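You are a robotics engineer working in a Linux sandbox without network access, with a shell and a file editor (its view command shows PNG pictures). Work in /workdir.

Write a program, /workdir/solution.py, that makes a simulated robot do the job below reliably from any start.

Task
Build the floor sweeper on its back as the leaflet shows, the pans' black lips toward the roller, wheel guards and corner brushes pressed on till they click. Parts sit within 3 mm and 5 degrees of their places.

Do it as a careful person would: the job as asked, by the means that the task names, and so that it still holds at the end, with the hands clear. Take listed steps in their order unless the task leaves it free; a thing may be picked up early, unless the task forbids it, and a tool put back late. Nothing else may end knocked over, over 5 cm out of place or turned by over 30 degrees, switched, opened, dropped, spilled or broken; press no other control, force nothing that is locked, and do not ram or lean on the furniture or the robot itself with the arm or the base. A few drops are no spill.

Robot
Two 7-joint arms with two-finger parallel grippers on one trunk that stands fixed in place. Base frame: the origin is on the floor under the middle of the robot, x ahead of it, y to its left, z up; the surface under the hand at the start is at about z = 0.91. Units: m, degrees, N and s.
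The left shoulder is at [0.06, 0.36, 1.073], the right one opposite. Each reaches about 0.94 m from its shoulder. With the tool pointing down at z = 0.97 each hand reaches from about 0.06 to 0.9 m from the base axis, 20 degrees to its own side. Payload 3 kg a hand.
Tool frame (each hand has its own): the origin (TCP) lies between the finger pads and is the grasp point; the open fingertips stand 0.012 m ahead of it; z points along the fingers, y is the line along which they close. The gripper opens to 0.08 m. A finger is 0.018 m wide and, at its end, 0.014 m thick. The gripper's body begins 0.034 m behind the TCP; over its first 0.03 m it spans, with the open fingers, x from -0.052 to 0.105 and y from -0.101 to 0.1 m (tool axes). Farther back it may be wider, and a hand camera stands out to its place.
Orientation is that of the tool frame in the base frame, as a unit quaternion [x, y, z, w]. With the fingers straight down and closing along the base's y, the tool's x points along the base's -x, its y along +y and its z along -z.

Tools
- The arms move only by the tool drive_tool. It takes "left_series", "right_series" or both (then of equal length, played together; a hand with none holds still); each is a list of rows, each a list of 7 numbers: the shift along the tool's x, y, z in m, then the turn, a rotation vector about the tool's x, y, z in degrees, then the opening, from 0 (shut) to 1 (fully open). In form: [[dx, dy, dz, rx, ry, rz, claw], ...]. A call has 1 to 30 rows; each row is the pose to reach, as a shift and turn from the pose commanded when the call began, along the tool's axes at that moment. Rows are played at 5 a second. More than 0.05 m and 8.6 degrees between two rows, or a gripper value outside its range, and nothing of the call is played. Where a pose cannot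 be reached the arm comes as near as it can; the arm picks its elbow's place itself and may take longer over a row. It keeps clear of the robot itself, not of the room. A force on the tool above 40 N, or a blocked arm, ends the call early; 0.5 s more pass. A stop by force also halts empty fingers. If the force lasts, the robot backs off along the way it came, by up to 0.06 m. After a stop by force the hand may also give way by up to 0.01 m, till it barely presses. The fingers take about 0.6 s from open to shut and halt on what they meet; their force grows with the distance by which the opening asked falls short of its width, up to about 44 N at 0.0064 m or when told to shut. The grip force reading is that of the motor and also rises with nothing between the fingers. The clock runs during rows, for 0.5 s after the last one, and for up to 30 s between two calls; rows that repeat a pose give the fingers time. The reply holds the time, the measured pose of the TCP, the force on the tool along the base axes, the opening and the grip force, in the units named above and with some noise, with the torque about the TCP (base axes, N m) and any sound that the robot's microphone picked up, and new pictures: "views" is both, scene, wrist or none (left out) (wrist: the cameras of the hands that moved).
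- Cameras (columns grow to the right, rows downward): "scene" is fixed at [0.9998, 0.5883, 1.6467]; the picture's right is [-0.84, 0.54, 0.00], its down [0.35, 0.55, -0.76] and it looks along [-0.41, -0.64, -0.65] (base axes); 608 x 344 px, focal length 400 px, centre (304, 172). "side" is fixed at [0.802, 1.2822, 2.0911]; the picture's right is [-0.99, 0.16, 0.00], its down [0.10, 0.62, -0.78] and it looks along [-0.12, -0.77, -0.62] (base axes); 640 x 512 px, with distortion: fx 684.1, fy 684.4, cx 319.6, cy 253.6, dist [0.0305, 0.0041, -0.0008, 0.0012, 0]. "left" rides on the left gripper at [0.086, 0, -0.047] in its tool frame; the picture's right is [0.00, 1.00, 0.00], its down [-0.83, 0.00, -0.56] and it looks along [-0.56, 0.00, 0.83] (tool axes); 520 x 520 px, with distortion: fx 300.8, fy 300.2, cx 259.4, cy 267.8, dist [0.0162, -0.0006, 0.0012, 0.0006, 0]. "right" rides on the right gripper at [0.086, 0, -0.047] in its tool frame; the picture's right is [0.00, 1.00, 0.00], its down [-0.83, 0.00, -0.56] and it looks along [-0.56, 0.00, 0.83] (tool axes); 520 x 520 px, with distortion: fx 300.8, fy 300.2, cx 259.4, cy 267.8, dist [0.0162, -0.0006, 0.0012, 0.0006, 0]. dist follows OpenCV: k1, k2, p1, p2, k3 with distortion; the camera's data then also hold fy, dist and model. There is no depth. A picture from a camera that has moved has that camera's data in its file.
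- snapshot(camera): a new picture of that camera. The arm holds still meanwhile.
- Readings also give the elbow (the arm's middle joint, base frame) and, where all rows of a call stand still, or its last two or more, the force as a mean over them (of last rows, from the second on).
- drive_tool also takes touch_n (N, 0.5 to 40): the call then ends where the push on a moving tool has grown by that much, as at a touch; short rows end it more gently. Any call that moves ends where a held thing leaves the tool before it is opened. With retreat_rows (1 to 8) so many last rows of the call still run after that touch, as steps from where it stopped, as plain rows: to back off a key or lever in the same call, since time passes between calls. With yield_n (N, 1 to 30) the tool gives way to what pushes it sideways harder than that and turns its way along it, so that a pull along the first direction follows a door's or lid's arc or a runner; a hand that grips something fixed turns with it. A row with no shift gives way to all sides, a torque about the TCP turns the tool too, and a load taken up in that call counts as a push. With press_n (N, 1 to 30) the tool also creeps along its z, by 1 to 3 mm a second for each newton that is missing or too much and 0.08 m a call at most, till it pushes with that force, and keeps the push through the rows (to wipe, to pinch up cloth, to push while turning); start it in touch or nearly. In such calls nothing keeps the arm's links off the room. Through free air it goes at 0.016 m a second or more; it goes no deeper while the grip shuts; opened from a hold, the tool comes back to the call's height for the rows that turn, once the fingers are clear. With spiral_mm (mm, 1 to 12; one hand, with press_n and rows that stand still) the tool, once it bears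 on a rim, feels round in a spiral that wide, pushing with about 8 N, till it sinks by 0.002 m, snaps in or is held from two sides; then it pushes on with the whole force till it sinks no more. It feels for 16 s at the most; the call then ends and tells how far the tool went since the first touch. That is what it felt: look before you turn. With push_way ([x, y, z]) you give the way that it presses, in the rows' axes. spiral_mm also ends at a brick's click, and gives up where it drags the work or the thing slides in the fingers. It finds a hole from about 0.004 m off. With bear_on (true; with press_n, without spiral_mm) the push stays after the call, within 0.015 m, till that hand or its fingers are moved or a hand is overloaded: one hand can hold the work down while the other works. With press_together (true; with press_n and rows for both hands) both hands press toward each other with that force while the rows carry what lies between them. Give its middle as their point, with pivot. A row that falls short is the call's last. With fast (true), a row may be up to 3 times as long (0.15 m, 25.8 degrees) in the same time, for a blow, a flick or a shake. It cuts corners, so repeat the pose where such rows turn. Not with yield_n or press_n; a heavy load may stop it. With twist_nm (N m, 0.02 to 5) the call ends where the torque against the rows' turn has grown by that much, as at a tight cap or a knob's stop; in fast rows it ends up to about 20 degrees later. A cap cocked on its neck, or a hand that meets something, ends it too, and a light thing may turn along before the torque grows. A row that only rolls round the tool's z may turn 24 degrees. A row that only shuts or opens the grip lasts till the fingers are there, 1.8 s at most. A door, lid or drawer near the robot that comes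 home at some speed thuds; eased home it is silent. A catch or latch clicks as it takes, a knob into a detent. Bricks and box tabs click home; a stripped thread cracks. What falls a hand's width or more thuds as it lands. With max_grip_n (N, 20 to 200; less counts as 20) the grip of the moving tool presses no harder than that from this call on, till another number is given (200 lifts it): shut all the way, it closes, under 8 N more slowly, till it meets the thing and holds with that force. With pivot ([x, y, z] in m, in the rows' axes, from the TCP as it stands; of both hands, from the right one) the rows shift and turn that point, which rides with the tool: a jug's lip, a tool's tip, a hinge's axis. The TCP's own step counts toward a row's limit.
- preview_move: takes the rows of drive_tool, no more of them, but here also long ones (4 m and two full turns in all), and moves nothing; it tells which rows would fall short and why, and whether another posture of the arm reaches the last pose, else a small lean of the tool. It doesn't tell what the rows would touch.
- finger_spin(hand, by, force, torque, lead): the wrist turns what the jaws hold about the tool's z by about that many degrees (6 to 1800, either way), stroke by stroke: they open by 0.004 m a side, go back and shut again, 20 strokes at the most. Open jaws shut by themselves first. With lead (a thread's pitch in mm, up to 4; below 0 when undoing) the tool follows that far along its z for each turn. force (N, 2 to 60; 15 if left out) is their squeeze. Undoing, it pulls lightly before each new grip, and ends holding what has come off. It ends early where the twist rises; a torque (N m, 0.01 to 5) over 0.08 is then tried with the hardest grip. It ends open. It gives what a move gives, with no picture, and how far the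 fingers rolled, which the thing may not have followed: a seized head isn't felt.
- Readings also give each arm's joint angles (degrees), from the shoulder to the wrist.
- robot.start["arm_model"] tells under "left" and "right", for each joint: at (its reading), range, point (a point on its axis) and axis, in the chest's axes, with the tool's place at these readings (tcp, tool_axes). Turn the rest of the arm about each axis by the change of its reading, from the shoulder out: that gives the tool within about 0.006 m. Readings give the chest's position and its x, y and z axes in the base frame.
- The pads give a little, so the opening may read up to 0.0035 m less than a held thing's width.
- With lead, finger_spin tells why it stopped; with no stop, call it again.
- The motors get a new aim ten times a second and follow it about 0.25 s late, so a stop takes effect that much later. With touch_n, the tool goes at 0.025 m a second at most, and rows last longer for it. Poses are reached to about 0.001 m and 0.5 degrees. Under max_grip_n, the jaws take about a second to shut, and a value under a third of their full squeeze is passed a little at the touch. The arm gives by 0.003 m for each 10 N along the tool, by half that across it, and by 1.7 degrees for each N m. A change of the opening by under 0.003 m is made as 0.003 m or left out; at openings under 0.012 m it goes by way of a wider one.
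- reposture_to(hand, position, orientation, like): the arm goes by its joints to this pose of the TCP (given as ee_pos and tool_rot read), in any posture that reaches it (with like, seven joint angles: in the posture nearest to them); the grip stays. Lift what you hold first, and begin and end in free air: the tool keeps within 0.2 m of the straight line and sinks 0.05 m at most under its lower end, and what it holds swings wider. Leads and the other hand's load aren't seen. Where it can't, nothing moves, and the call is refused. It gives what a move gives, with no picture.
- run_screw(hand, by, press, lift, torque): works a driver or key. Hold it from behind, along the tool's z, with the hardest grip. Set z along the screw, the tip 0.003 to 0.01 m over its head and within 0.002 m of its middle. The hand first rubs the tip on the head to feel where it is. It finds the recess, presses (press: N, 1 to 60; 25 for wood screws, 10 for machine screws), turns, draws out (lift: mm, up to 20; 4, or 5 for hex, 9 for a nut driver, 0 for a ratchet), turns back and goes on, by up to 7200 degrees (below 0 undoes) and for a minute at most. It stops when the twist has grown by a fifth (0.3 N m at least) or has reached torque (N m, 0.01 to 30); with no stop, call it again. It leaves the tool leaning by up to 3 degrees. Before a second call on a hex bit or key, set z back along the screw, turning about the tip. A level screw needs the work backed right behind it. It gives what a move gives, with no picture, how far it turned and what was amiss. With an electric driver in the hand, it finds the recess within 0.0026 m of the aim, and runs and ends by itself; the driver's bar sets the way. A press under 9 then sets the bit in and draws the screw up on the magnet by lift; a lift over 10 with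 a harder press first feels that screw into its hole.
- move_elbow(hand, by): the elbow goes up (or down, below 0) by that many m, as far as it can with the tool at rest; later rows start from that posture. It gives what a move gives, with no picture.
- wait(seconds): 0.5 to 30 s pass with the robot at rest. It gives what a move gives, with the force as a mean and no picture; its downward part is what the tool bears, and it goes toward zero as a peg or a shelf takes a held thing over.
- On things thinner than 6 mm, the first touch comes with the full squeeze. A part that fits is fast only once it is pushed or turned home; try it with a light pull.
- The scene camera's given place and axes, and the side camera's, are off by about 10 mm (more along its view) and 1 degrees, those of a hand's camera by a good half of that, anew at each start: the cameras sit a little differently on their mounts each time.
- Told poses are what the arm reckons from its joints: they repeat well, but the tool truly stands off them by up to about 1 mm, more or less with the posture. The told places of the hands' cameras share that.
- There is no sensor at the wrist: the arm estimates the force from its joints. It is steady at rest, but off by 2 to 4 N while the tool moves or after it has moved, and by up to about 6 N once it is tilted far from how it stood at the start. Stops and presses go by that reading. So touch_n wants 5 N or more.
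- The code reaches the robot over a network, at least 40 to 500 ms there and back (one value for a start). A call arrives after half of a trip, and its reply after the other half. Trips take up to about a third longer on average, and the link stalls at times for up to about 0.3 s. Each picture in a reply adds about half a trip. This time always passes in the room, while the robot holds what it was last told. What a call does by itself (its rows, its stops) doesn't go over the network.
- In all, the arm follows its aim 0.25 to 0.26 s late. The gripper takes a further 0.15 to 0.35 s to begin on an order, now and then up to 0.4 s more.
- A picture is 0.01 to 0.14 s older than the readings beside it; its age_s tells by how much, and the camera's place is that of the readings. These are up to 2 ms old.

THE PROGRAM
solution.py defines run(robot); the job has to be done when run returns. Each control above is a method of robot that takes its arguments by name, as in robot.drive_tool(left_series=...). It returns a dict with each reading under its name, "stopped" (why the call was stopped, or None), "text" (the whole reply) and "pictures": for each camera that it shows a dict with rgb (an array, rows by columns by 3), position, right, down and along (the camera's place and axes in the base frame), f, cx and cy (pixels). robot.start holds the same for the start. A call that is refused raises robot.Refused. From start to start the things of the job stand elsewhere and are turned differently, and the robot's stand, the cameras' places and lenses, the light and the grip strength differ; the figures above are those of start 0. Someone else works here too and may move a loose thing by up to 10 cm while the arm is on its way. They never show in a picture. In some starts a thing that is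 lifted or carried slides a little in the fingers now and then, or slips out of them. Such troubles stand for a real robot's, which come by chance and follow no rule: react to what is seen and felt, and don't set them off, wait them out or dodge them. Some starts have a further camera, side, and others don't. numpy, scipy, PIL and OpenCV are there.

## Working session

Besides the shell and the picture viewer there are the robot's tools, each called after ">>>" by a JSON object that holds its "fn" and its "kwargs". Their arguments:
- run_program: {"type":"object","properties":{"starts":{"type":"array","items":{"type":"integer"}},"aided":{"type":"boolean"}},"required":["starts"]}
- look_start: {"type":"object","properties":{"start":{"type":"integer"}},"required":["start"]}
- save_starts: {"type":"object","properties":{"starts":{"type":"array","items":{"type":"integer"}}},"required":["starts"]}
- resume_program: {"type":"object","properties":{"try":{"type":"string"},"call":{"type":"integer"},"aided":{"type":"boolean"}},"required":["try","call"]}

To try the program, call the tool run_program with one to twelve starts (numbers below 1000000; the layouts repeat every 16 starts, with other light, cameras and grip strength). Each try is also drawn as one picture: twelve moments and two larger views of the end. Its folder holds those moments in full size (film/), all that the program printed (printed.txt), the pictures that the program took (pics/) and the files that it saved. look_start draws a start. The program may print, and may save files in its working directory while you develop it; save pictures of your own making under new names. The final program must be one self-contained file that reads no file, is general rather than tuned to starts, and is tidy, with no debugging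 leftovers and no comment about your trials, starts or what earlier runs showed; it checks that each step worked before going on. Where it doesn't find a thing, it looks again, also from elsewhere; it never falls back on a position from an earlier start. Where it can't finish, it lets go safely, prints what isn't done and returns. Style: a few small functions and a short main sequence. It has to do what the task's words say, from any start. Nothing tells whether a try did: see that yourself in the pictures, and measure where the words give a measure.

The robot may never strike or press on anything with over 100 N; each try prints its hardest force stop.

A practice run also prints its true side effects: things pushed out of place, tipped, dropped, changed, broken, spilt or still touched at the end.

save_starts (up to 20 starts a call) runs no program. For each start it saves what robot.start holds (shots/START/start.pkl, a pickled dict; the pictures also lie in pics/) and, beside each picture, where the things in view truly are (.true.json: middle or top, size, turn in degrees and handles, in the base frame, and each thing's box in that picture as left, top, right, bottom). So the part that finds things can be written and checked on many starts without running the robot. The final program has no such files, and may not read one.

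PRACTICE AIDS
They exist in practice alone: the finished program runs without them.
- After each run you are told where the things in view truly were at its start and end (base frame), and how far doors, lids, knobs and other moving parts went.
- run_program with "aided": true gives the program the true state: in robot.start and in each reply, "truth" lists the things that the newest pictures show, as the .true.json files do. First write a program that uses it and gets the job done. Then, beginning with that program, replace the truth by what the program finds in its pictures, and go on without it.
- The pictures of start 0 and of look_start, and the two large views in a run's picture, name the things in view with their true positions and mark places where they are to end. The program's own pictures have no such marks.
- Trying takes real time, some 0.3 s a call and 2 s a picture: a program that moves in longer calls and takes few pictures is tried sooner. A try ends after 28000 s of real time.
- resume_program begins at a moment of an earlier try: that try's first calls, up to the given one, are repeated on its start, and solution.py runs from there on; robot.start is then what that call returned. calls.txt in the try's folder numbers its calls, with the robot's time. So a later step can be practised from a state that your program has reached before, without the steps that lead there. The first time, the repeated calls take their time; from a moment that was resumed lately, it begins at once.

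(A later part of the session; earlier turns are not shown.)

>>> {"fn": "run_program", "kwargs": {"starts": [152,153,154,155,156,157,158,159,160,161,162,165]}}

```text
start 152: the program ran to its end; ended at 796 s after 337 calls; force stops 0; side effects: none; picture: runs/034_start152/film.png
truly, at the start (base frame, m): red sweeper housing middle [0.673, 0.056, 0.934], turned -134.0 degrees; yellow comb middle [0.902, 0.222, 0.914], turned -146.0 degrees; brush roller middle [0.929, 0.142, 0.94], turned -137.0 degrees; grey dust pan middle [0.77, 0.303, 0.934], turned -131.0 degrees; grey dust pan middle [0.827, 0.243, 0.934], turned -135.0 degrees; sweeper wheel middle [0.355, -0.11, 0.942], turned -135.0 degrees; sweeper wheel middle [0.409, -0.164, 0.942], turned -135.0 degrees; sweeper wheel middle [0.463, -0.217, 0.942], turned -135.0 degrees; sweeper wheel middle [0.517, -0.271, 0.942], turned -135.0 degrees; black wheel guard middle [0.548, -0.073, 0.917], turned 45.0 degrees; black wheel guard middle [0.473, -0.098, 0.917], turned -133.0 degrees; corner brush middle [0.596, -0.38, 0.922], turned 24.0 degrees; corner brush middle [0.446, 0.023, 0.922], turned -77.0 degrees; corner brush middle [0.642, -0.167, 0.922], turned -136.0 degrees; corner brush middle [0.552, -0.208, 0.922], turned -148.0 degrees; wheel rack middle [0.436, -0.191, 0.928], turned -135.0 degrees
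truly, at the end (base frame, m): red sweeper housing middle [0.677, 0.052, 0.934], turned -133.0 degrees; yellow comb middle [0.678, 0.052, 0.918], turned -133.0 degrees; brush roller middle [0.678, 0.052, 0.945], turned -133.0 degrees; grey dust pan middle [0.635, 0.092, 0.938], turned 47.0 degrees; grey dust pan middle [0.72, 0.012, 0.938], turned -133.0 degrees; sweeper wheel middle [0.647, -0.064, 0.942], turned -133.0 degrees; sweeper wheel middle [0.708, 0.168, 0.942], turned -133.0 degrees; sweeper wheel middle [0.792, 0.089, 0.942], turned -133.0 degrees; sweeper wheel middle [0.563, 0.015, 0.942], turned -133.0 degrees; black wheel guard middle [0.605, -0.025, 0.957], turned 46.0 degrees; black wheel guard middle [0.749, 0.129, 0.957], turned -133.0 degrees; corner brush middle [0.521, 0.054, 0.954], turned 130.0 degrees; corner brush middle [0.665, 0.207, 0.954], turned -9.0 degrees; corner brush middle [0.689, -0.103, 0.954], turned -137.0 degrees; corner brush middle [0.833, 0.049, 0.954], turned -84.0 degrees
truly, parts that move: top sink unit drawer slides from 0 (shut) to 475 (open) mm: 0 at the start, 0 to 0 on the way, 0 at the end
looking again: the brush is not where it was
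the sweeper is built

start 153: the program ran to its end; ended at 881 s after 328 calls; force stops 0; side effects: none; picture: runs/034_start153/film.png
truly, at the start (base frame, m): red sweeper housing middle [0.647, 0.134, 0.934], turned -140.0 degrees; yellow comb middle [0.889, 0.264, 0.914], turned -138.0 degrees; brush roller middle [0.931, 0.222, 0.94], turned -136.0 degrees; grey dust pan middle [0.764, 0.357, 0.934], turned -136.0 degrees; grey dust pan middle [0.835, 0.304, 0.934], turned -131.0 degrees; sweeper wheel middle [0.351, -0.047, 0.942], turned -138.0 degrees; sweeper wheel middle [0.401, -0.104, 0.942], turned -138.0 degrees; sweeper wheel middle [0.452, -0.16, 0.942], turned -138.0 degrees; sweeper wheel middle [0.502, -0.217, 0.942], turned -138.0 degrees; black wheel guard middle [0.498, 0.027, 0.917], turned -134.0 degrees; black wheel guard middle [0.458, -0.049, 0.917], turned -135.0 degrees; corner brush middle [0.589, -0.084, 0.922], turned -80.0 degrees; corner brush middle [0.554, -0.147, 0.922], turned -27.0 degrees; corner brush middle [0.73, -0.032, 0.922], turned 45.0 degrees; corner brush middle [0.62, -0.295, 0.922], turned -44.0 degrees; wheel rack middle [0.427, -0.132, 0.928], turned -138.0 degrees
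truly, at the end (base frame, m): red sweeper housing middle [0.65, 0.131, 0.934], turned -141.0 degrees; yellow comb middle [0.651, 0.131, 0.918], turned -141.0 degrees; brush roller middle [0.651, 0.131, 0.945], turned -141.0 degrees; grey dust pan middle [0.687, 0.087, 0.938], turned -141.0 degrees; grey dust pan middle [0.614, 0.177, 0.938], turned 39.0 degrees; sweeper wheel middle [0.769, 0.152, 0.942], turned -141.0 degrees; sweeper wheel middle [0.532, 0.11, 0.942], turned -141.0 degrees; sweeper wheel middle [0.604, 0.02, 0.942], turned -141.0 degrees; sweeper wheel middle [0.696, 0.242, 0.942], turned -141.0 degrees; black wheel guard middle [0.733, 0.197, 0.957], turned -141.0 degrees; black wheel guard middle [0.568, 0.065, 0.957], turned -141.0 degrees; corner brush middle [0.66, 0.287, 0.954], turned -52.0 degrees; corner brush middle [0.804, 0.108, 0.954], turned 32.0 degrees; corner brush middle [0.641, -0.024, 0.954], turned 42.0 degrees; corner brush middle [0.497, 0.155, 0.954], turned 21.0 degrees
truly, parts that move: top sink unit drawer slides from 0 (shut) to 475 (open) mm: 0 at the start, 0 to 0 on the way, 0 at the end
looking again: the pan is not where it was
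the sweeper is built

start 154: the program ran to its end; ended at 735 s after 321 calls; force stops 0; side effects: none; picture: runs/034_start154/film.png
truly, at the start (base frame, m): red sweeper housing middle [0.643, 0.002, 0.934], turned -136.0 degrees; yellow comb middle [0.878, 0.122, 0.914], turned -135.0 degrees; brush roller middle [0.937, 0.06, 0.94], turned -118.0 degrees; grey dust pan middle [0.777, 0.241, 0.934], turned -141.0 degrees; grey dust pan middle [0.856, 0.183, 0.934], turned -136.0 degrees; sweeper wheel middle [0.343, -0.184, 0.942], turned -132.0 degrees; sweeper wheel middle [0.399, -0.235, 0.942], turned -132.0 degrees; sweeper wheel middle [0.456, -0.286, 0.942], turned -132.0 degrees; sweeper wheel middle [0.513, -0.336, 0.942], turned -132.0 degrees; black wheel guard middle [0.515, -0.128, 0.917], turned -136.0 degrees; black wheel guard middle [0.465, -0.176, 0.917], turned -137.0 degrees; corner brush middle [0.744, -0.161, 0.922], turned -33.0 degrees; corner brush middle [0.562, -0.281, 0.922], turned 9.0 degrees; corner brush middle [0.615, -0.319, 0.922], turned -42.0 degrees; corner brush middle [0.566, -0.415, 0.922], turned -38.0 degrees; wheel rack middle [0.428, -0.261, 0.928], turned -132.0 degrees
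truly, at the end (base frame, m): red sweeper housing middle [0.639, -0.005, 0.934], turned -137.0 degrees; yellow comb middle [0.64, -0.004, 0.918], turned -137.0 degrees; brush roller middle [0.64, -0.005, 0.945], turned -137.0 degrees; grey dust pan middle [0.601, 0.038, 0.938], turned 43.0 degrees; grey dust pan middle [0.679, -0.047, 0.938], turned -137.0 degrees; sweeper wheel middle [0.678, 0.109, 0.942], turned -137.0 degrees; sweeper wheel middle [0.601, -0.118, 0.942], turned -137.0 degrees; sweeper wheel middle [0.756, 0.024, 0.942], turned -137.0 degrees; sweeper wheel middle [0.523, -0.034, 0.942], turned -137.0 degrees; black wheel guard middle [0.562, -0.076, 0.957], turned -137.0 degrees; black wheel guard middle [0.717, 0.067, 0.957], turned -137.0 degrees; corner brush middle [0.794, -0.018, 0.954], turned -6.0 degrees; corner brush middle [0.638, 0.151, 0.954], turned 80.0 degrees; corner brush middle [0.484, 0.009, 0.954], turned 98.0 degrees; corner brush middle [0.64, -0.16, 0.954], turned 98.0 degrees
truly, parts that move: top sink unit drawer slides from 0 (shut) to 475 (open) mm: 0 at the start, 0 to 0 on the way, 0 at the end
the sweeper is built

start 155: the program ran to its end; ended at 797 s after 339 calls; force stops 0; side effects: none; picture: runs/034_start155/film.png
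truly, at the start (base frame, m): red sweeper housing middle [0.613, 0.096, 0.934], turned -131.0 degrees; yellow comb middle [0.831, 0.238, 0.914], turned -126.0 degrees; brush roller middle [0.874, 0.182, 0.94], turned -137.0 degrees; grey dust pan middle [0.75, 0.353, 0.934], turned -135.0 degrees; grey dust pan middle [0.782, 0.281, 0.934], turned -135.0 degrees; sweeper wheel middle [0.3, -0.062, 0.942], turned -134.0 degrees; sweeper wheel middle [0.355, -0.115, 0.942], turned -134.0 degrees; sweeper wheel middle [0.409, -0.168, 0.942], turned -134.0 degrees; sweeper wheel middle [0.464, -0.221, 0.942], turned -134.0 degrees; black wheel guard middle [0.49, -0.038, 0.917], turned -134.0 degrees; black wheel guard middle [0.421, -0.071, 0.917], turned -133.0 degrees; corner brush middle [0.76, -0.007, 0.922], turned 1.0 degrees; corner brush middle [0.518, -0.166, 0.922], turned 52.0 degrees; corner brush middle [0.716, -0.058, 0.922], turned 26.0 degrees; corner brush middle [0.577, -0.196, 0.922], turned 138.0 degrees; sweeper leaflet middle [0.801, -0.175, 1.043], turned -136.0 degrees
truly, at the end (base frame, m): red sweeper housing middle [0.627, 0.089, 0.934], turned -134.0 degrees; yellow comb middle [0.627, 0.09, 0.918], turned -134.0 degrees; brush roller middle [0.627, 0.089, 0.945], turned -134.0 degrees; grey dust pan middle [0.585, 0.129, 0.938], turned 46.0 degrees; grey dust pan middle [0.669, 0.05, 0.938], turned -134.0 degrees; sweeper wheel middle [0.741, 0.126, 0.942], turned -133.0 degrees; sweeper wheel middle [0.512, 0.053, 0.942], turned -133.0 degrees; sweeper wheel middle [0.658, 0.206, 0.942], turned -134.0 degrees; sweeper wheel middle [0.596, -0.027, 0.942], turned -133.0 degrees; black wheel guard middle [0.699, 0.165, 0.957], turned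 -134.0 degrees; black wheel guard middle [0.554, 0.013, 0.957], turned -133.0 degrees; corner brush middle [0.471, 0.092, 0.954], turned -6.0 degrees; corner brush middle [0.616, 0.244, 0.954], turned 124.0 degrees; corner brush middle [0.637, -0.066, 0.954], turned 2.0 degrees; corner brush middle [0.782, 0.086, 0.954], turned 126.0 degrees
truly, parts that move: top sink unit drawer slides from 0 (shut) to 475 (open) mm: 0 at the start, 0 to 0 on the way, 0 at the end
the sweeper is built

start 156: the program ran to its end; ended at 730 s after 300 calls; force stops 0; side effects: none; picture: runs/034_start156/film.png
truly, at the start (base frame, m): red sweeper housing middle [0.462, 0.454, 0.934], turned -91.0 degrees; yellow comb middle [0.508, 0.725, 0.914], turned -87.0 degrees; brush roller middle [0.651, 0.683, 0.94], turned -93.0 degrees; grey dust pan middle [0.343, 0.695, 0.934], turned -84.0 degrees; grey dust pan middle [0.449, 0.705, 0.934], turned 92.0 degrees; sweeper wheel middle [0.379, 0.095, 0.942], turned -87.0 degrees; sweeper wheel middle [0.455, 0.099, 0.942], turned -87.0 degrees; sweeper wheel middle [0.531, 0.103, 0.942], turned -87.0 degrees; sweeper wheel middle [0.606, 0.107, 0.942], turned -87.0 degrees; black wheel guard middle [0.448, 0.283, 0.917], turned -87.0 degrees; black wheel guard middle [0.426, 0.199, 0.917], turned -84.0 degrees; corner brush middle [0.648, 0.357, 0.922], turned 90.0 degrees; corner brush middle [0.642, 0.21, 0.922], turned 132.0 degrees; corner brush middle [0.599, 0.271, 0.922], turned 2.0 degrees; corner brush middle [0.653, 0.469, 0.922], turned 113.0 degrees; wheel rack middle [0.493, 0.101, 0.928], turned -87.0 degrees
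truly, at the end (base frame, m): red sweeper housing middle [0.459, 0.454, 0.934], turned -92.0 degrees; yellow comb middle [0.459, 0.455, 0.918], turned -92.0 degrees; brush roller middle [0.46, 0.455, 0.945], turned -92.0 degrees; grey dust pan middle [0.517, 0.452, 0.938], turned -92.0 degrees; grey dust pan middle [0.401, 0.457, 0.938], turned 88.0 degrees; sweeper wheel middle [0.514, 0.347, 0.942], turned -92.0 degrees; sweeper wheel middle [0.398, 0.351, 0.942], turned -92.0 degrees; sweeper wheel middle [0.405, 0.562, 0.942], turned -92.0 degrees; sweeper wheel middle [0.521, 0.558, 0.942], turned -92.0 degrees; black wheel guard middle [0.463, 0.56, 0.957], turned -92.0 degrees; black wheel guard middle [0.456, 0.349, 0.957], turned -91.0 degrees; corner brush middle [0.571, 0.345, 0.954], turned 106.0 degrees; corner brush middle [0.341, 0.353, 0.954], turned 107.0 degrees; corner brush middle [0.348, 0.563, 0.954], turned 23.0 degrees; corner brush middle [0.578, 0.555, 0.954], turned 126.0 degrees
truly, parts that move: top sink unit drawer slides from 0 (shut) to 475 (open) mm: 0 at the start, 0 to 0 on the way, 0 at the end
the sweeper is built

start 157: the program ran to its end; ended at 758 s after 320 calls; force stops 0; side effects: none; picture: runs/034_start157/film.png
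truly, at the start (base frame, m): red sweeper housing middle [0.598, 0.036, 0.934], turned -137.0 degrees; yellow comb middle [0.885, 0.065, 0.914], turned 49.0 degrees; brush roller middle [0.854, 0.132, 0.94], turned -130.0 degrees; grey dust pan middle [0.737, 0.288, 0.934], turned -121.0 degrees; grey dust pan middle [0.805, 0.204, 0.934], turned -132.0 degrees; sweeper wheel middle [0.31, -0.169, 0.942], turned -130.0 degrees; sweeper wheel middle [0.368, -0.219, 0.942], turned -130.0 degrees; sweeper wheel middle [0.426, -0.268, 0.942], turned -130.0 degrees; sweeper wheel middle [0.484, -0.317, 0.942], turned -130.0 degrees; black wheel guard middle [0.465, -0.08, 0.917], turned -136.0 degrees; black wheel guard middle [0.408, -0.116, 0.917], turned -136.0 degrees; corner brush middle [0.552, -0.282, 0.922], turned -19.0 degrees; corner brush middle [0.512, -0.224, 0.922], turned -146.0 degrees; corner brush middle [0.601, -0.235, 0.922], turned -53.0 degrees; corner brush middle [0.665, -0.165, 0.922], turned -41.0 degrees; sweeper leaflet middle [0.805, -0.246, 1.043], turned -135.0 degrees
truly, at the end (base frame, m): red sweeper housing middle [0.594, 0.029, 0.934], turned -137.0 degrees; yellow comb middle [0.594, 0.03, 0.918], turned 43.0 degrees; brush roller middle [0.594, 0.03, 0.945], turned -137.0 degrees; grey dust pan middle [0.634, -0.012, 0.938], turned -137.0 degrees; grey dust pan middle [0.555, 0.072, 0.938], turned 43.0 degrees; sweeper wheel middle [0.477, 0.001, 0.942], turned -137.0 degrees; sweeper wheel middle [0.555, -0.085, 0.942], turned -137.0 degrees; sweeper wheel middle [0.711, 0.058, 0.942], turned -137.0 degrees; sweeper wheel middle [0.632, 0.143, 0.942], turned -137.0 degrees; black wheel guard middle [0.517, -0.042, 0.957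], turned -137.0 degrees; black wheel guard middle [0.671, 0.101, 0.957], turned -137.0 degrees; corner brush middle [0.595, -0.126, 0.954], turned 92.0 degrees; corner brush middle [0.749, 0.017, 0.954], turned -104.0 degrees; corner brush middle [0.593, 0.185, 0.954], turned 103.0 degrees; corner brush middle [0.439, 0.042, 0.954], turned -20.0 degrees
truly, parts that move: top sink unit drawer slides from 0 (shut) to 475 (open) mm: 0 at the start, 0 to 0 on the way, 0 at the end
the sweeper is built

start 158: the program ran to its end; ended at 798 s after 336 calls; force stops 0; side effects: none; picture: runs/034_start158/film.png
truly, at the start (base frame, m): red sweeper housing middle [0.634, 0.023, 0.934], turned -134.0 degrees; yellow comb middle [0.855, 0.147, 0.914], turned -132.0 degrees; brush roller middle [0.913, 0.101, 0.94], turned -130.0 degrees; grey dust pan middle [0.739, 0.255, 0.934], turned -134.0 degrees; grey dust pan middle [0.798, 0.195, 0.934], turned -128.0 degrees; sweeper wheel middle [0.302, -0.164, 0.942], turned -131.0 degrees; sweeper wheel middle [0.36, -0.214, 0.942], turned -131.0 degrees; sweeper wheel middle [0.418, -0.263, 0.942], turned -131.0 degrees; sweeper wheel middle [0.475, -0.313, 0.942], turned -131.0 degrees; black wheel guard middle [0.461, -0.064, 0.917], turned -135.0 degrees; black wheel guard middle [0.414, -0.13, 0.917], turned -128.0 degrees; corner brush middle [0.773, -0.09, 0.922], turned -63.0 degrees; corner brush middle [0.549, -0.242, 0.922], turned 63.0 degrees; corner brush middle [0.687, -0.167, 0.922], turned -54.0 degrees; corner brush middle [0.581, -0.182, 0.922], turned 64.0 degrees; sweeper leaflet middle [0.848, -0.218, 1.043], turned -135.0 degrees
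truly, at the end (base frame, m): red sweeper housing middle [0.631, 0.016, 0.934], turned -135.0 degrees; yellow comb middle [0.632, 0.017, 0.918], turned -134.0 degrees; brush roller middle [0.632, 0.017, 0.945], turned -135.0 degrees; grey dust pan middle [0.59, 0.057, 0.938], turned 45.0 degrees; grey dust pan middle [0.673, -0.024, 0.938], turned -135.0 degrees; sweeper wheel middle [0.664, 0.131, 0.942], turned -135.0 degrees; sweeper wheel middle [0.598, -0.1, 0.942], turned -135.0 degrees; sweeper wheel middle [0.747, 0.051, 0.942], turned -134.0 degrees; sweeper wheel middle [0.516, -0.019, 0.942], turned -135.0 degrees; black wheel guard middle [0.705, 0.092, 0.957], turned -134.0 degrees; black wheel guard middle [0.557, -0.059, 0.957], turned -135.0 degrees; corner brush middle [0.476, 0.023, 0.954], turned 66.0 degrees; corner brush middle [0.787, 0.01, 0.954], turned 96.0 degrees; corner brush middle [0.639, -0.139, 0.954], turned 76.0 degrees; corner brush middle [0.623, 0.172, 0.954], turned 128.0 degrees
truly, parts that move: top sink unit drawer slides from 0 (shut) to 475 (open) mm: 0 at the start, 0 to 0 on the way, 0 at the end
looking again: the guard is not where it was
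the sweeper is built

start 159: the program ran to its end; ended at 976 s after 380 calls; force stops 0; side effects: none; picture: runs/034_start159/film.png
truly, at the start (base frame, m): red sweeper housing middle [0.641, 0.074, 0.934], turned -132.0 degrees; yellow comb middle [0.877, 0.192, 0.914], turned -135.0 degrees; brush roller middle [0.926, 0.141, 0.94], turned -141.0 degrees; grey dust pan middle [0.761, 0.287, 0.934], turned -138.0 degrees; grey dust pan middle [0.845, 0.246, 0.934], turned -130.0 degrees; sweeper wheel middle [0.328, -0.104, 0.942], turned -133.0 degrees; sweeper wheel middle [0.384, -0.156, 0.942], turned -133.0 degrees; sweeper wheel middle [0.439, -0.208, 0.942], turned -133.0 degrees; sweeper wheel middle [0.495, -0.26, 0.942], turned -133.0 degrees; black wheel guard middle [0.488, -0.026, 0.917], turned -140.0 degrees; black wheel guard middle [0.433, -0.094, 0.917], turned -140.0 degrees; corner brush middle [0.735, -0.102, 0.922], turned -110.0 degrees; corner brush middle [0.628, -0.207, 0.922], turned 18.0 degrees; corner brush middle [0.683, -0.145, 0.922], turned 42.0 degrees; corner brush middle [0.552, -0.164, 0.922], turned 37.0 degrees; wheel rack middle [0.412, -0.183, 0.928], turned -133.0 degrees
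truly, at the end (base frame, m): red sweeper housing middle [0.645, 0.073, 0.934], turned -133.0 degrees; yellow comb middle [0.645, 0.074, 0.918], turned -133.0 degrees; brush roller middle [0.646, 0.073, 0.945], turned -133.0 degrees; grey dust pan middle [0.603, 0.113, 0.938], turned 47.0 degrees; grey dust pan middle [0.687, 0.033, 0.938], turned -133.0 degrees; sweeper wheel middle [0.531, 0.034, 0.942], turned -133.0 degrees; sweeper wheel middle [0.674, 0.19, 0.942], turned -133.0 degrees; sweeper wheel middle [0.616, -0.043, 0.942], turned -133.0 degrees; sweeper wheel middle [0.759, 0.111, 0.942], turned -132.0 degrees; black wheel guard middle [0.573, -0.005, 0.957], turned -133.0 degrees; black wheel guard middle [0.716, 0.151, 0.957], turned -132.0 degrees; corner brush middle [0.658, -0.082, 0.954], turned 14.0 degrees; corner brush middle [0.8, 0.072, 0.954], turned 40.0 degrees; corner brush middle [0.489, 0.074, 0.954], turned 111.0 degrees; corner brush middle [0.631, 0.228, 0.954], turned 67.0 degrees
truly, parts that move: top sink unit drawer slides from 0 (shut) to 475 (open) mm: 0 at the start, 0 to 0 on the way, 0 at the end
looking again: the left arm was stopped on its way: stopped in row 4 (left hand): the held thing left the tool; the commanded pose is now the measured one
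looking again: the brush is not where it was
the sweeper is built

start 160: the program ran to its end; ended at 797 s after 331 calls; force stops 0; side effects: none; picture: runs/034_start160/film.png
truly, at the start (base frame, m): red sweeper housing middle [0.655, -0.087, 0.934], turned -135.0 degrees; yellow comb middle [0.878, 0.051, 0.914], turned -135.0 degrees; brush roller middle [0.926, 0.001, 0.94], turned -125.0 degrees; grey dust pan middle [0.748, 0.162, 0.934], turned -132.0 degrees; grey dust pan middle [0.851, 0.102, 0.934], turned -134.0 degrees; sweeper wheel middle [0.317, -0.248, 0.942], turned -135.0 degrees; sweeper wheel middle [0.37, -0.302, 0.942], turned -135.0 degrees; sweeper wheel middle [0.424, -0.356, 0.942], turned -135.0 degrees; sweeper wheel middle [0.477, -0.41, 0.942], turned -135.0 degrees; black wheel guard middle [0.49, -0.173, 0.917], turned -136.0 degrees; black wheel guard middle [0.434, -0.24, 0.917], turned -139.0 degrees; corner brush middle [0.827, -0.151, 0.922], turned 18.0 degrees; corner brush middle [0.694, -0.296, 0.922], turned 76.0 degrees; corner brush middle [0.594, -0.341, 0.922], turned 177.0 degrees; corner brush middle [0.591, -0.504, 0.922], turned 22.0 degrees; wheel rack middle [0.397, -0.329, 0.928], turned -135.0 degrees
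truly, at the end (base frame, m): red sweeper housing middle [0.655, -0.089, 0.934], turned -134.0 degrees; yellow comb middle [0.655, -0.088, 0.918], turned -134.0 degrees; brush roller middle [0.655, -0.088, 0.945], turned -134.0 degrees; grey dust pan middle [0.697, -0.129, 0.938], turned -134.0 degrees; grey dust pan middle [0.613, -0.048, 0.938], turned 46.0 degrees; sweeper wheel middle [0.686, 0.027, 0.942], turned -134.0 degrees; sweeper wheel middle [0.54, -0.124, 0.942], turned -133.0 degrees; sweeper wheel middle [0.77, -0.052, 0.942], turned -134.0 degrees; sweeper wheel middle [0.623, -0.205, 0.942], turned 46.0 degrees; black wheel guard middle [0.728, -0.013, 0.957], turned -134.0 degrees; black wheel guard middle [0.581, -0.165, 0.957], turned -135.0 degrees; corner brush middle [0.645, 0.067, 0.954], turned 147.0 degrees; corner brush middle [0.664, -0.244, 0.954], turned -135.0 degrees; corner brush middle [0.499, -0.084, 0.954], turned -148.0 degrees; corner brush middle [0.81, -0.093, 0.954], turned 10.0 degrees; wheel rack middle [0.396, -0.328, 0.928], turned -135.0 degrees
truly, parts that move: top sink unit drawer slides from 0 (shut) to 475 (open) mm: 0 at the start, 0 to 0 on the way, 0 at the end
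the sweeper is built

start 161: the program ran to its end; ended at 857 s after 339 calls; force stops 0; side effects: none; picture: runs/034_start161/film.png
truly, at the start (base frame, m): red sweeper housing middle [0.637, 0.072, 0.934], turned -133.0 degrees; yellow comb middle [0.86, 0.204, 0.914], turned -121.0 degrees; brush roller middle [0.954, 0.109, 0.94], turned -113.0 degrees; grey dust pan middle [0.755, 0.331, 0.934], turned -135.0 degrees; grey dust pan middle [0.808, 0.27, 0.934], turned 41.0 degrees; sweeper wheel middle [0.343, -0.122, 0.942], turned -134.0 degrees; sweeper wheel middle [0.398, -0.174, 0.942], turned -134.0 degrees; sweeper wheel middle [0.453, -0.227, 0.942], turned -134.0 degrees; sweeper wheel middle [0.508, -0.279, 0.942], turned -134.0 degrees; black wheel guard middle [0.508, -0.044, 0.917], turned -133.0 degrees; black wheel guard middle [0.445, -0.086, 0.917], turned -132.0 degrees; corner brush middle [0.635, -0.189, 0.922], turned -176.0 degrees; corner brush middle [0.582, -0.157, 0.922], turned 50.0 degrees; corner brush middle [0.749, -0.057, 0.922], turned -71.0 degrees; corner brush middle [0.543, -0.212, 0.922], turned 22.0 degrees; sweeper leaflet middle [0.817, -0.216, 1.043], turned -135.0 degrees
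truly, at the end (base frame, m): red sweeper housing middle [0.637, 0.062, 0.934], turned -134.0 degrees; yellow comb middle [0.637, 0.062, 0.918], turned -134.0 degrees; brush roller middle [0.637, 0.062, 0.945], turned 46.0 degrees; grey dust pan middle [0.679, 0.022, 0.938], turned -134.0 degrees; grey dust pan middle [0.596, 0.102, 0.938], turned 46.0 degrees; sweeper wheel middle [0.523, 0.027, 0.942], turned -135.0 degrees; sweeper wheel middle [0.605, -0.054, 0.942], turned -134.0 degrees; sweeper wheel middle [0.753, 0.096, 0.942], turned -134.0 degrees; sweeper wheel middle [0.67, 0.177, 0.942], turned -134.0 degrees; black wheel guard middle [0.564, -0.014, 0.957], turned -135.0 degrees; black wheel guard middle [0.711, 0.137, 0.957], turned -134.0 degrees; corner brush middle [0.793, 0.056, 0.954], turned 179.0 degrees; corner brush middle [0.628, 0.217, 0.954], turned 64.0 degrees; corner brush middle [0.482, 0.067, 0.954], turned 62.0 degrees; corner brush middle [0.646, -0.094, 0.954], turned 85.0 degrees
truly, parts that move: top sink unit drawer slides from 0 (shut) to 475 (open) mm: 0 at the start, 0 to 0 on the way, 0 at the end
the sweeper is built

start 162: the program ran to its end; ended at 796 s after 328 calls; force stops 0; side effects: none; picture: runs/034_start162/film.png
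truly, at the start (base frame, m): red sweeper housing middle [0.662, 0.002, 0.934], turned -134.0 degrees; yellow comb middle [0.766, -0.135, 0.914], turned -141.0 degrees; brush roller middle [0.909, 0.099, 0.94], turned -115.0 degrees; grey dust pan middle [0.756, 0.235, 0.934], turned -129.0 degrees; grey dust pan middle [0.827, 0.173, 0.934], turned -135.0 degrees; sweeper wheel middle [0.352, -0.198, 0.942], turned -135.0 degrees; sweeper wheel middle [0.406, -0.251, 0.942], turned -135.0 degrees; sweeper wheel middle [0.46, -0.305, 0.942], turned -135.0 degrees; sweeper wheel middle [0.514, -0.359, 0.942], turned -135.0 degrees; black wheel guard middle [0.52, -0.121, 0.917], turned -125.0 degrees; black wheel guard middle [0.437, -0.166, 0.917], turned -142.0 degrees; corner brush middle [0.614, -0.265, 0.922], turned 114.0 degrees; corner brush middle [0.657, -0.429, 0.922], turned 7.0 degrees; corner brush middle [0.677, -0.227, 0.922], turned 136.0 degrees; corner brush middle [0.554, -0.294, 0.922], turned 160.0 degrees; wheel rack middle [0.433, -0.279, 0.928], turned -135.0 degrees
truly, at the end (base frame, m): red sweeper housing middle [0.657, 0.001, 0.934], turned -134.0 degrees; yellow comb middle [0.658, 0.001, 0.918], turned -134.0 degrees; brush roller middle [0.658, 0.001, 0.945], turned -134.0 degrees; grey dust pan middle [0.699, -0.04, 0.938], turned -134.0 degrees; grey dust pan middle [0.616, 0.041, 0.938], turned 46.0 degrees; sweeper wheel middle [0.772, 0.035, 0.942], turned -134.0 degrees; sweeper wheel middle [0.69, 0.116, 0.942], turned -134.0 degrees; sweeper wheel middle [0.542, -0.035, 0.942], turned -134.0 degrees; sweeper wheel middle [0.625, -0.116, 0.942], turned -134.0 degrees; black wheel guard middle [0.584, -0.075, 0.957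], turned -134.0 degrees; black wheel guard middle [0.731, 0.076, 0.957], turned -134.0 degrees; corner brush middle [0.813, -0.005, 0.954], turned -153.0 degrees; corner brush middle [0.502, 0.006, 0.954], turned 76.0 degrees; corner brush middle [0.666, -0.155, 0.954], turned -87.0 degrees; corner brush middle [0.649, 0.156, 0.954], turned -134.0 degrees
truly, parts that move: top sink unit drawer slides from 0 (shut) to 475 (open) mm: 0 at the start, 0 to 0 on the way, 0 at the end
the sweeper is built

start 165: the program ran to its end; ended at 755 s after 333 calls; force stops 0; side effects: none; picture: runs/034_start165/film.png
truly, at the start (base frame, m): red sweeper housing middle [0.581, -0.003, 0.934], turned -140.0 degrees; yellow comb middle [0.906, 0.006, 0.914], turned -126.0 degrees; brush roller middle [0.857, 0.073, 0.94], turned -135.0 degrees; grey dust pan middle [0.689, 0.237, 0.934], turned -134.0 degrees; grey dust pan middle [0.805, 0.136, 0.934], turned -131.0 degrees; sweeper wheel middle [0.271, -0.205, 0.942], turned -132.0 degrees; sweeper wheel middle [0.328, -0.256, 0.942], turned -132.0 degrees; sweeper wheel middle [0.385, -0.306, 0.942], turned -132.0 degrees; sweeper wheel middle [0.441, -0.357, 0.942], turned -132.0 degrees; black wheel guard middle [0.429, -0.112, 0.917], turned -129.0 degrees; black wheel guard middle [0.354, -0.157, 0.917], turned -140.0 degrees; corner brush middle [0.526, -0.206, 0.922], turned 43.0 degrees; corner brush middle [0.468, -0.255, 0.922], turned 38.0 degrees; corner brush middle [0.674, -0.163, 0.922], turned 112.0 degrees; corner brush middle [0.565, -0.255, 0.922], turned 53.0 degrees; sweeper leaflet middle [0.722, -0.325, 1.043], turned -137.0 degrees
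truly, at the end (base frame, m): red sweeper housing middle [0.58, -0.004, 0.934], turned -140.0 degrees; yellow comb middle [0.581, -0.003, 0.918], turned -140.0 degrees; brush roller middle [0.581, -0.004, 0.945], turned -140.0 degrees; grey dust pan middle [0.543, 0.041, 0.938], turned 40.0 degrees; grey dust pan middle [0.618, -0.048, 0.938], turned -140.0 degrees; sweeper wheel middle [0.699, 0.019, 0.942], turned -140.0 degrees; sweeper wheel middle [0.536, -0.116, 0.942], turned -140.0 degrees; sweeper wheel middle [0.624, 0.108, 0.942], turned -140.0 degrees; sweeper wheel middle [0.462, -0.028, 0.942], turned -140.0 degrees; black wheel guard middle [0.662, 0.064, 0.957], turned -140.0 degrees; black wheel guard middle [0.499, -0.071, 0.957], turned -140.0 degrees; corner brush middle [0.573, -0.159, 0.954], turned 103.0 degrees; corner brush middle [0.588, 0.152, 0.954], turned 101.0 degrees; corner brush middle [0.426, 0.017, 0.954], turned -105.0 degrees; corner brush middle [0.735, -0.025, 0.954], turned 37.0 degrees
truly, parts that move: top sink unit drawer slides from 0 (shut) to 475 (open) mm: 0 at the start, 0 to 0 on the way, 0 at the end
the sweeper is built
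```

```bash
cd /workdir && cmp solution.py /tmp/solution_034.py && echo same && wc -l solution.py && cat endchk.py && ls runs | tail -20 && ls runs/034_start159
```

```text
same
1848 solution.py
# endchk.py FILE: rows "start: housing; comb; roller; 2 pans; 4 wheels; 2 guards; 4 brushes", each "x y z yaw" in mm/deg
import sys, numpy as np, itertools
SEAT=dict(comb=([(0,0)],918),roller=([(0,0)],945),pan=([(0,58.5),(0,-58.5)],938),wheel=([(a*105.5,b*58) for a in(1,-1) for b in(1,-1)],942),
          guard=([(105.5,0),(-105.5,0)],957),brush=([(a*105,b*115) for a in(1,-1) for b in(1,-1)],954))
ORDER=['comb','roller']+['pan']*2+['wheel']*4+['guard']*2+['brush']*4
for l in open(sys.argv[1]):
    if not l.strip(): continue
    s,r=l.split(':'); P=np.array([[float(v) for v in p.split()] for p in r.split(';')]); H=P[0]; best=None
    for dy in np.arange(-.5,.51,.1):   # the told yaw is rounded to a degree
        a=np.radians(H[3]+dy); R=np.array([[np.cos(a),np.sin(a)],[-np.sin(a),np.cos(a)]]); d=[];ang=[];dz=[];used=set();lips=True
        for k,p in zip(ORDER,P[1:]):
            q=R@(p[:2]-H[:2]); e=[np.linalg.norm(q-t) for t in SEAT[k][0]]; i=int(np.argmin(e)); used.add((k,i)); d.append(e[i]); dz.append(abs(p[2]-SEAT[k][1]))
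            rel=(p[3]-H[3])%360
            if k!='brush': ang.append(abs((rel+90)%180-90))
            if k=='pan': lips&=(abs((rel+180)%360-180)<90)==(q[1]>0)
        if best is None or max(d)<best[0]: best=(max(d),max(dz),max(ang),len(used),lips)
    print(s,'worst level miss %.1f mm, height miss %.0f mm, turn %.0f deg, seats filled %d/14, lips toward roller %s'%best)
030_start147
030_start148
030_start149
030_start150
030_start151
030_start164
032_start133
033_start133
034_start152
034_start153
034_start154
034_start155
034_start156
034_start157
034_start158
034_start159
034_start160
034_start161
034_start162
034_start165
calls.txt
film
film.png
pics
printed.txt
solution.py
```

```bash
cd /workdir && cat runs/034_start159/printed.txt && ls runs/034_start159/film && grep -n "pushed\|left the\|slip" runs/034_start159/calls.txt | head
```

```text
looking again: the left arm was stopped on its way: stopped in row 4 (left hand): the held thing left the tool; the commanded pose is now the measured one
looking again: the brush is not where it was
the sweeper is built
00_0s.png
01_27s.png
02_73s.png
03_100s.png
04_136s.png
05_210s.png
06_286s.png
07_363s.png
08_480s.png
09_594s.png
10_783s.png
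11_976s.png
```

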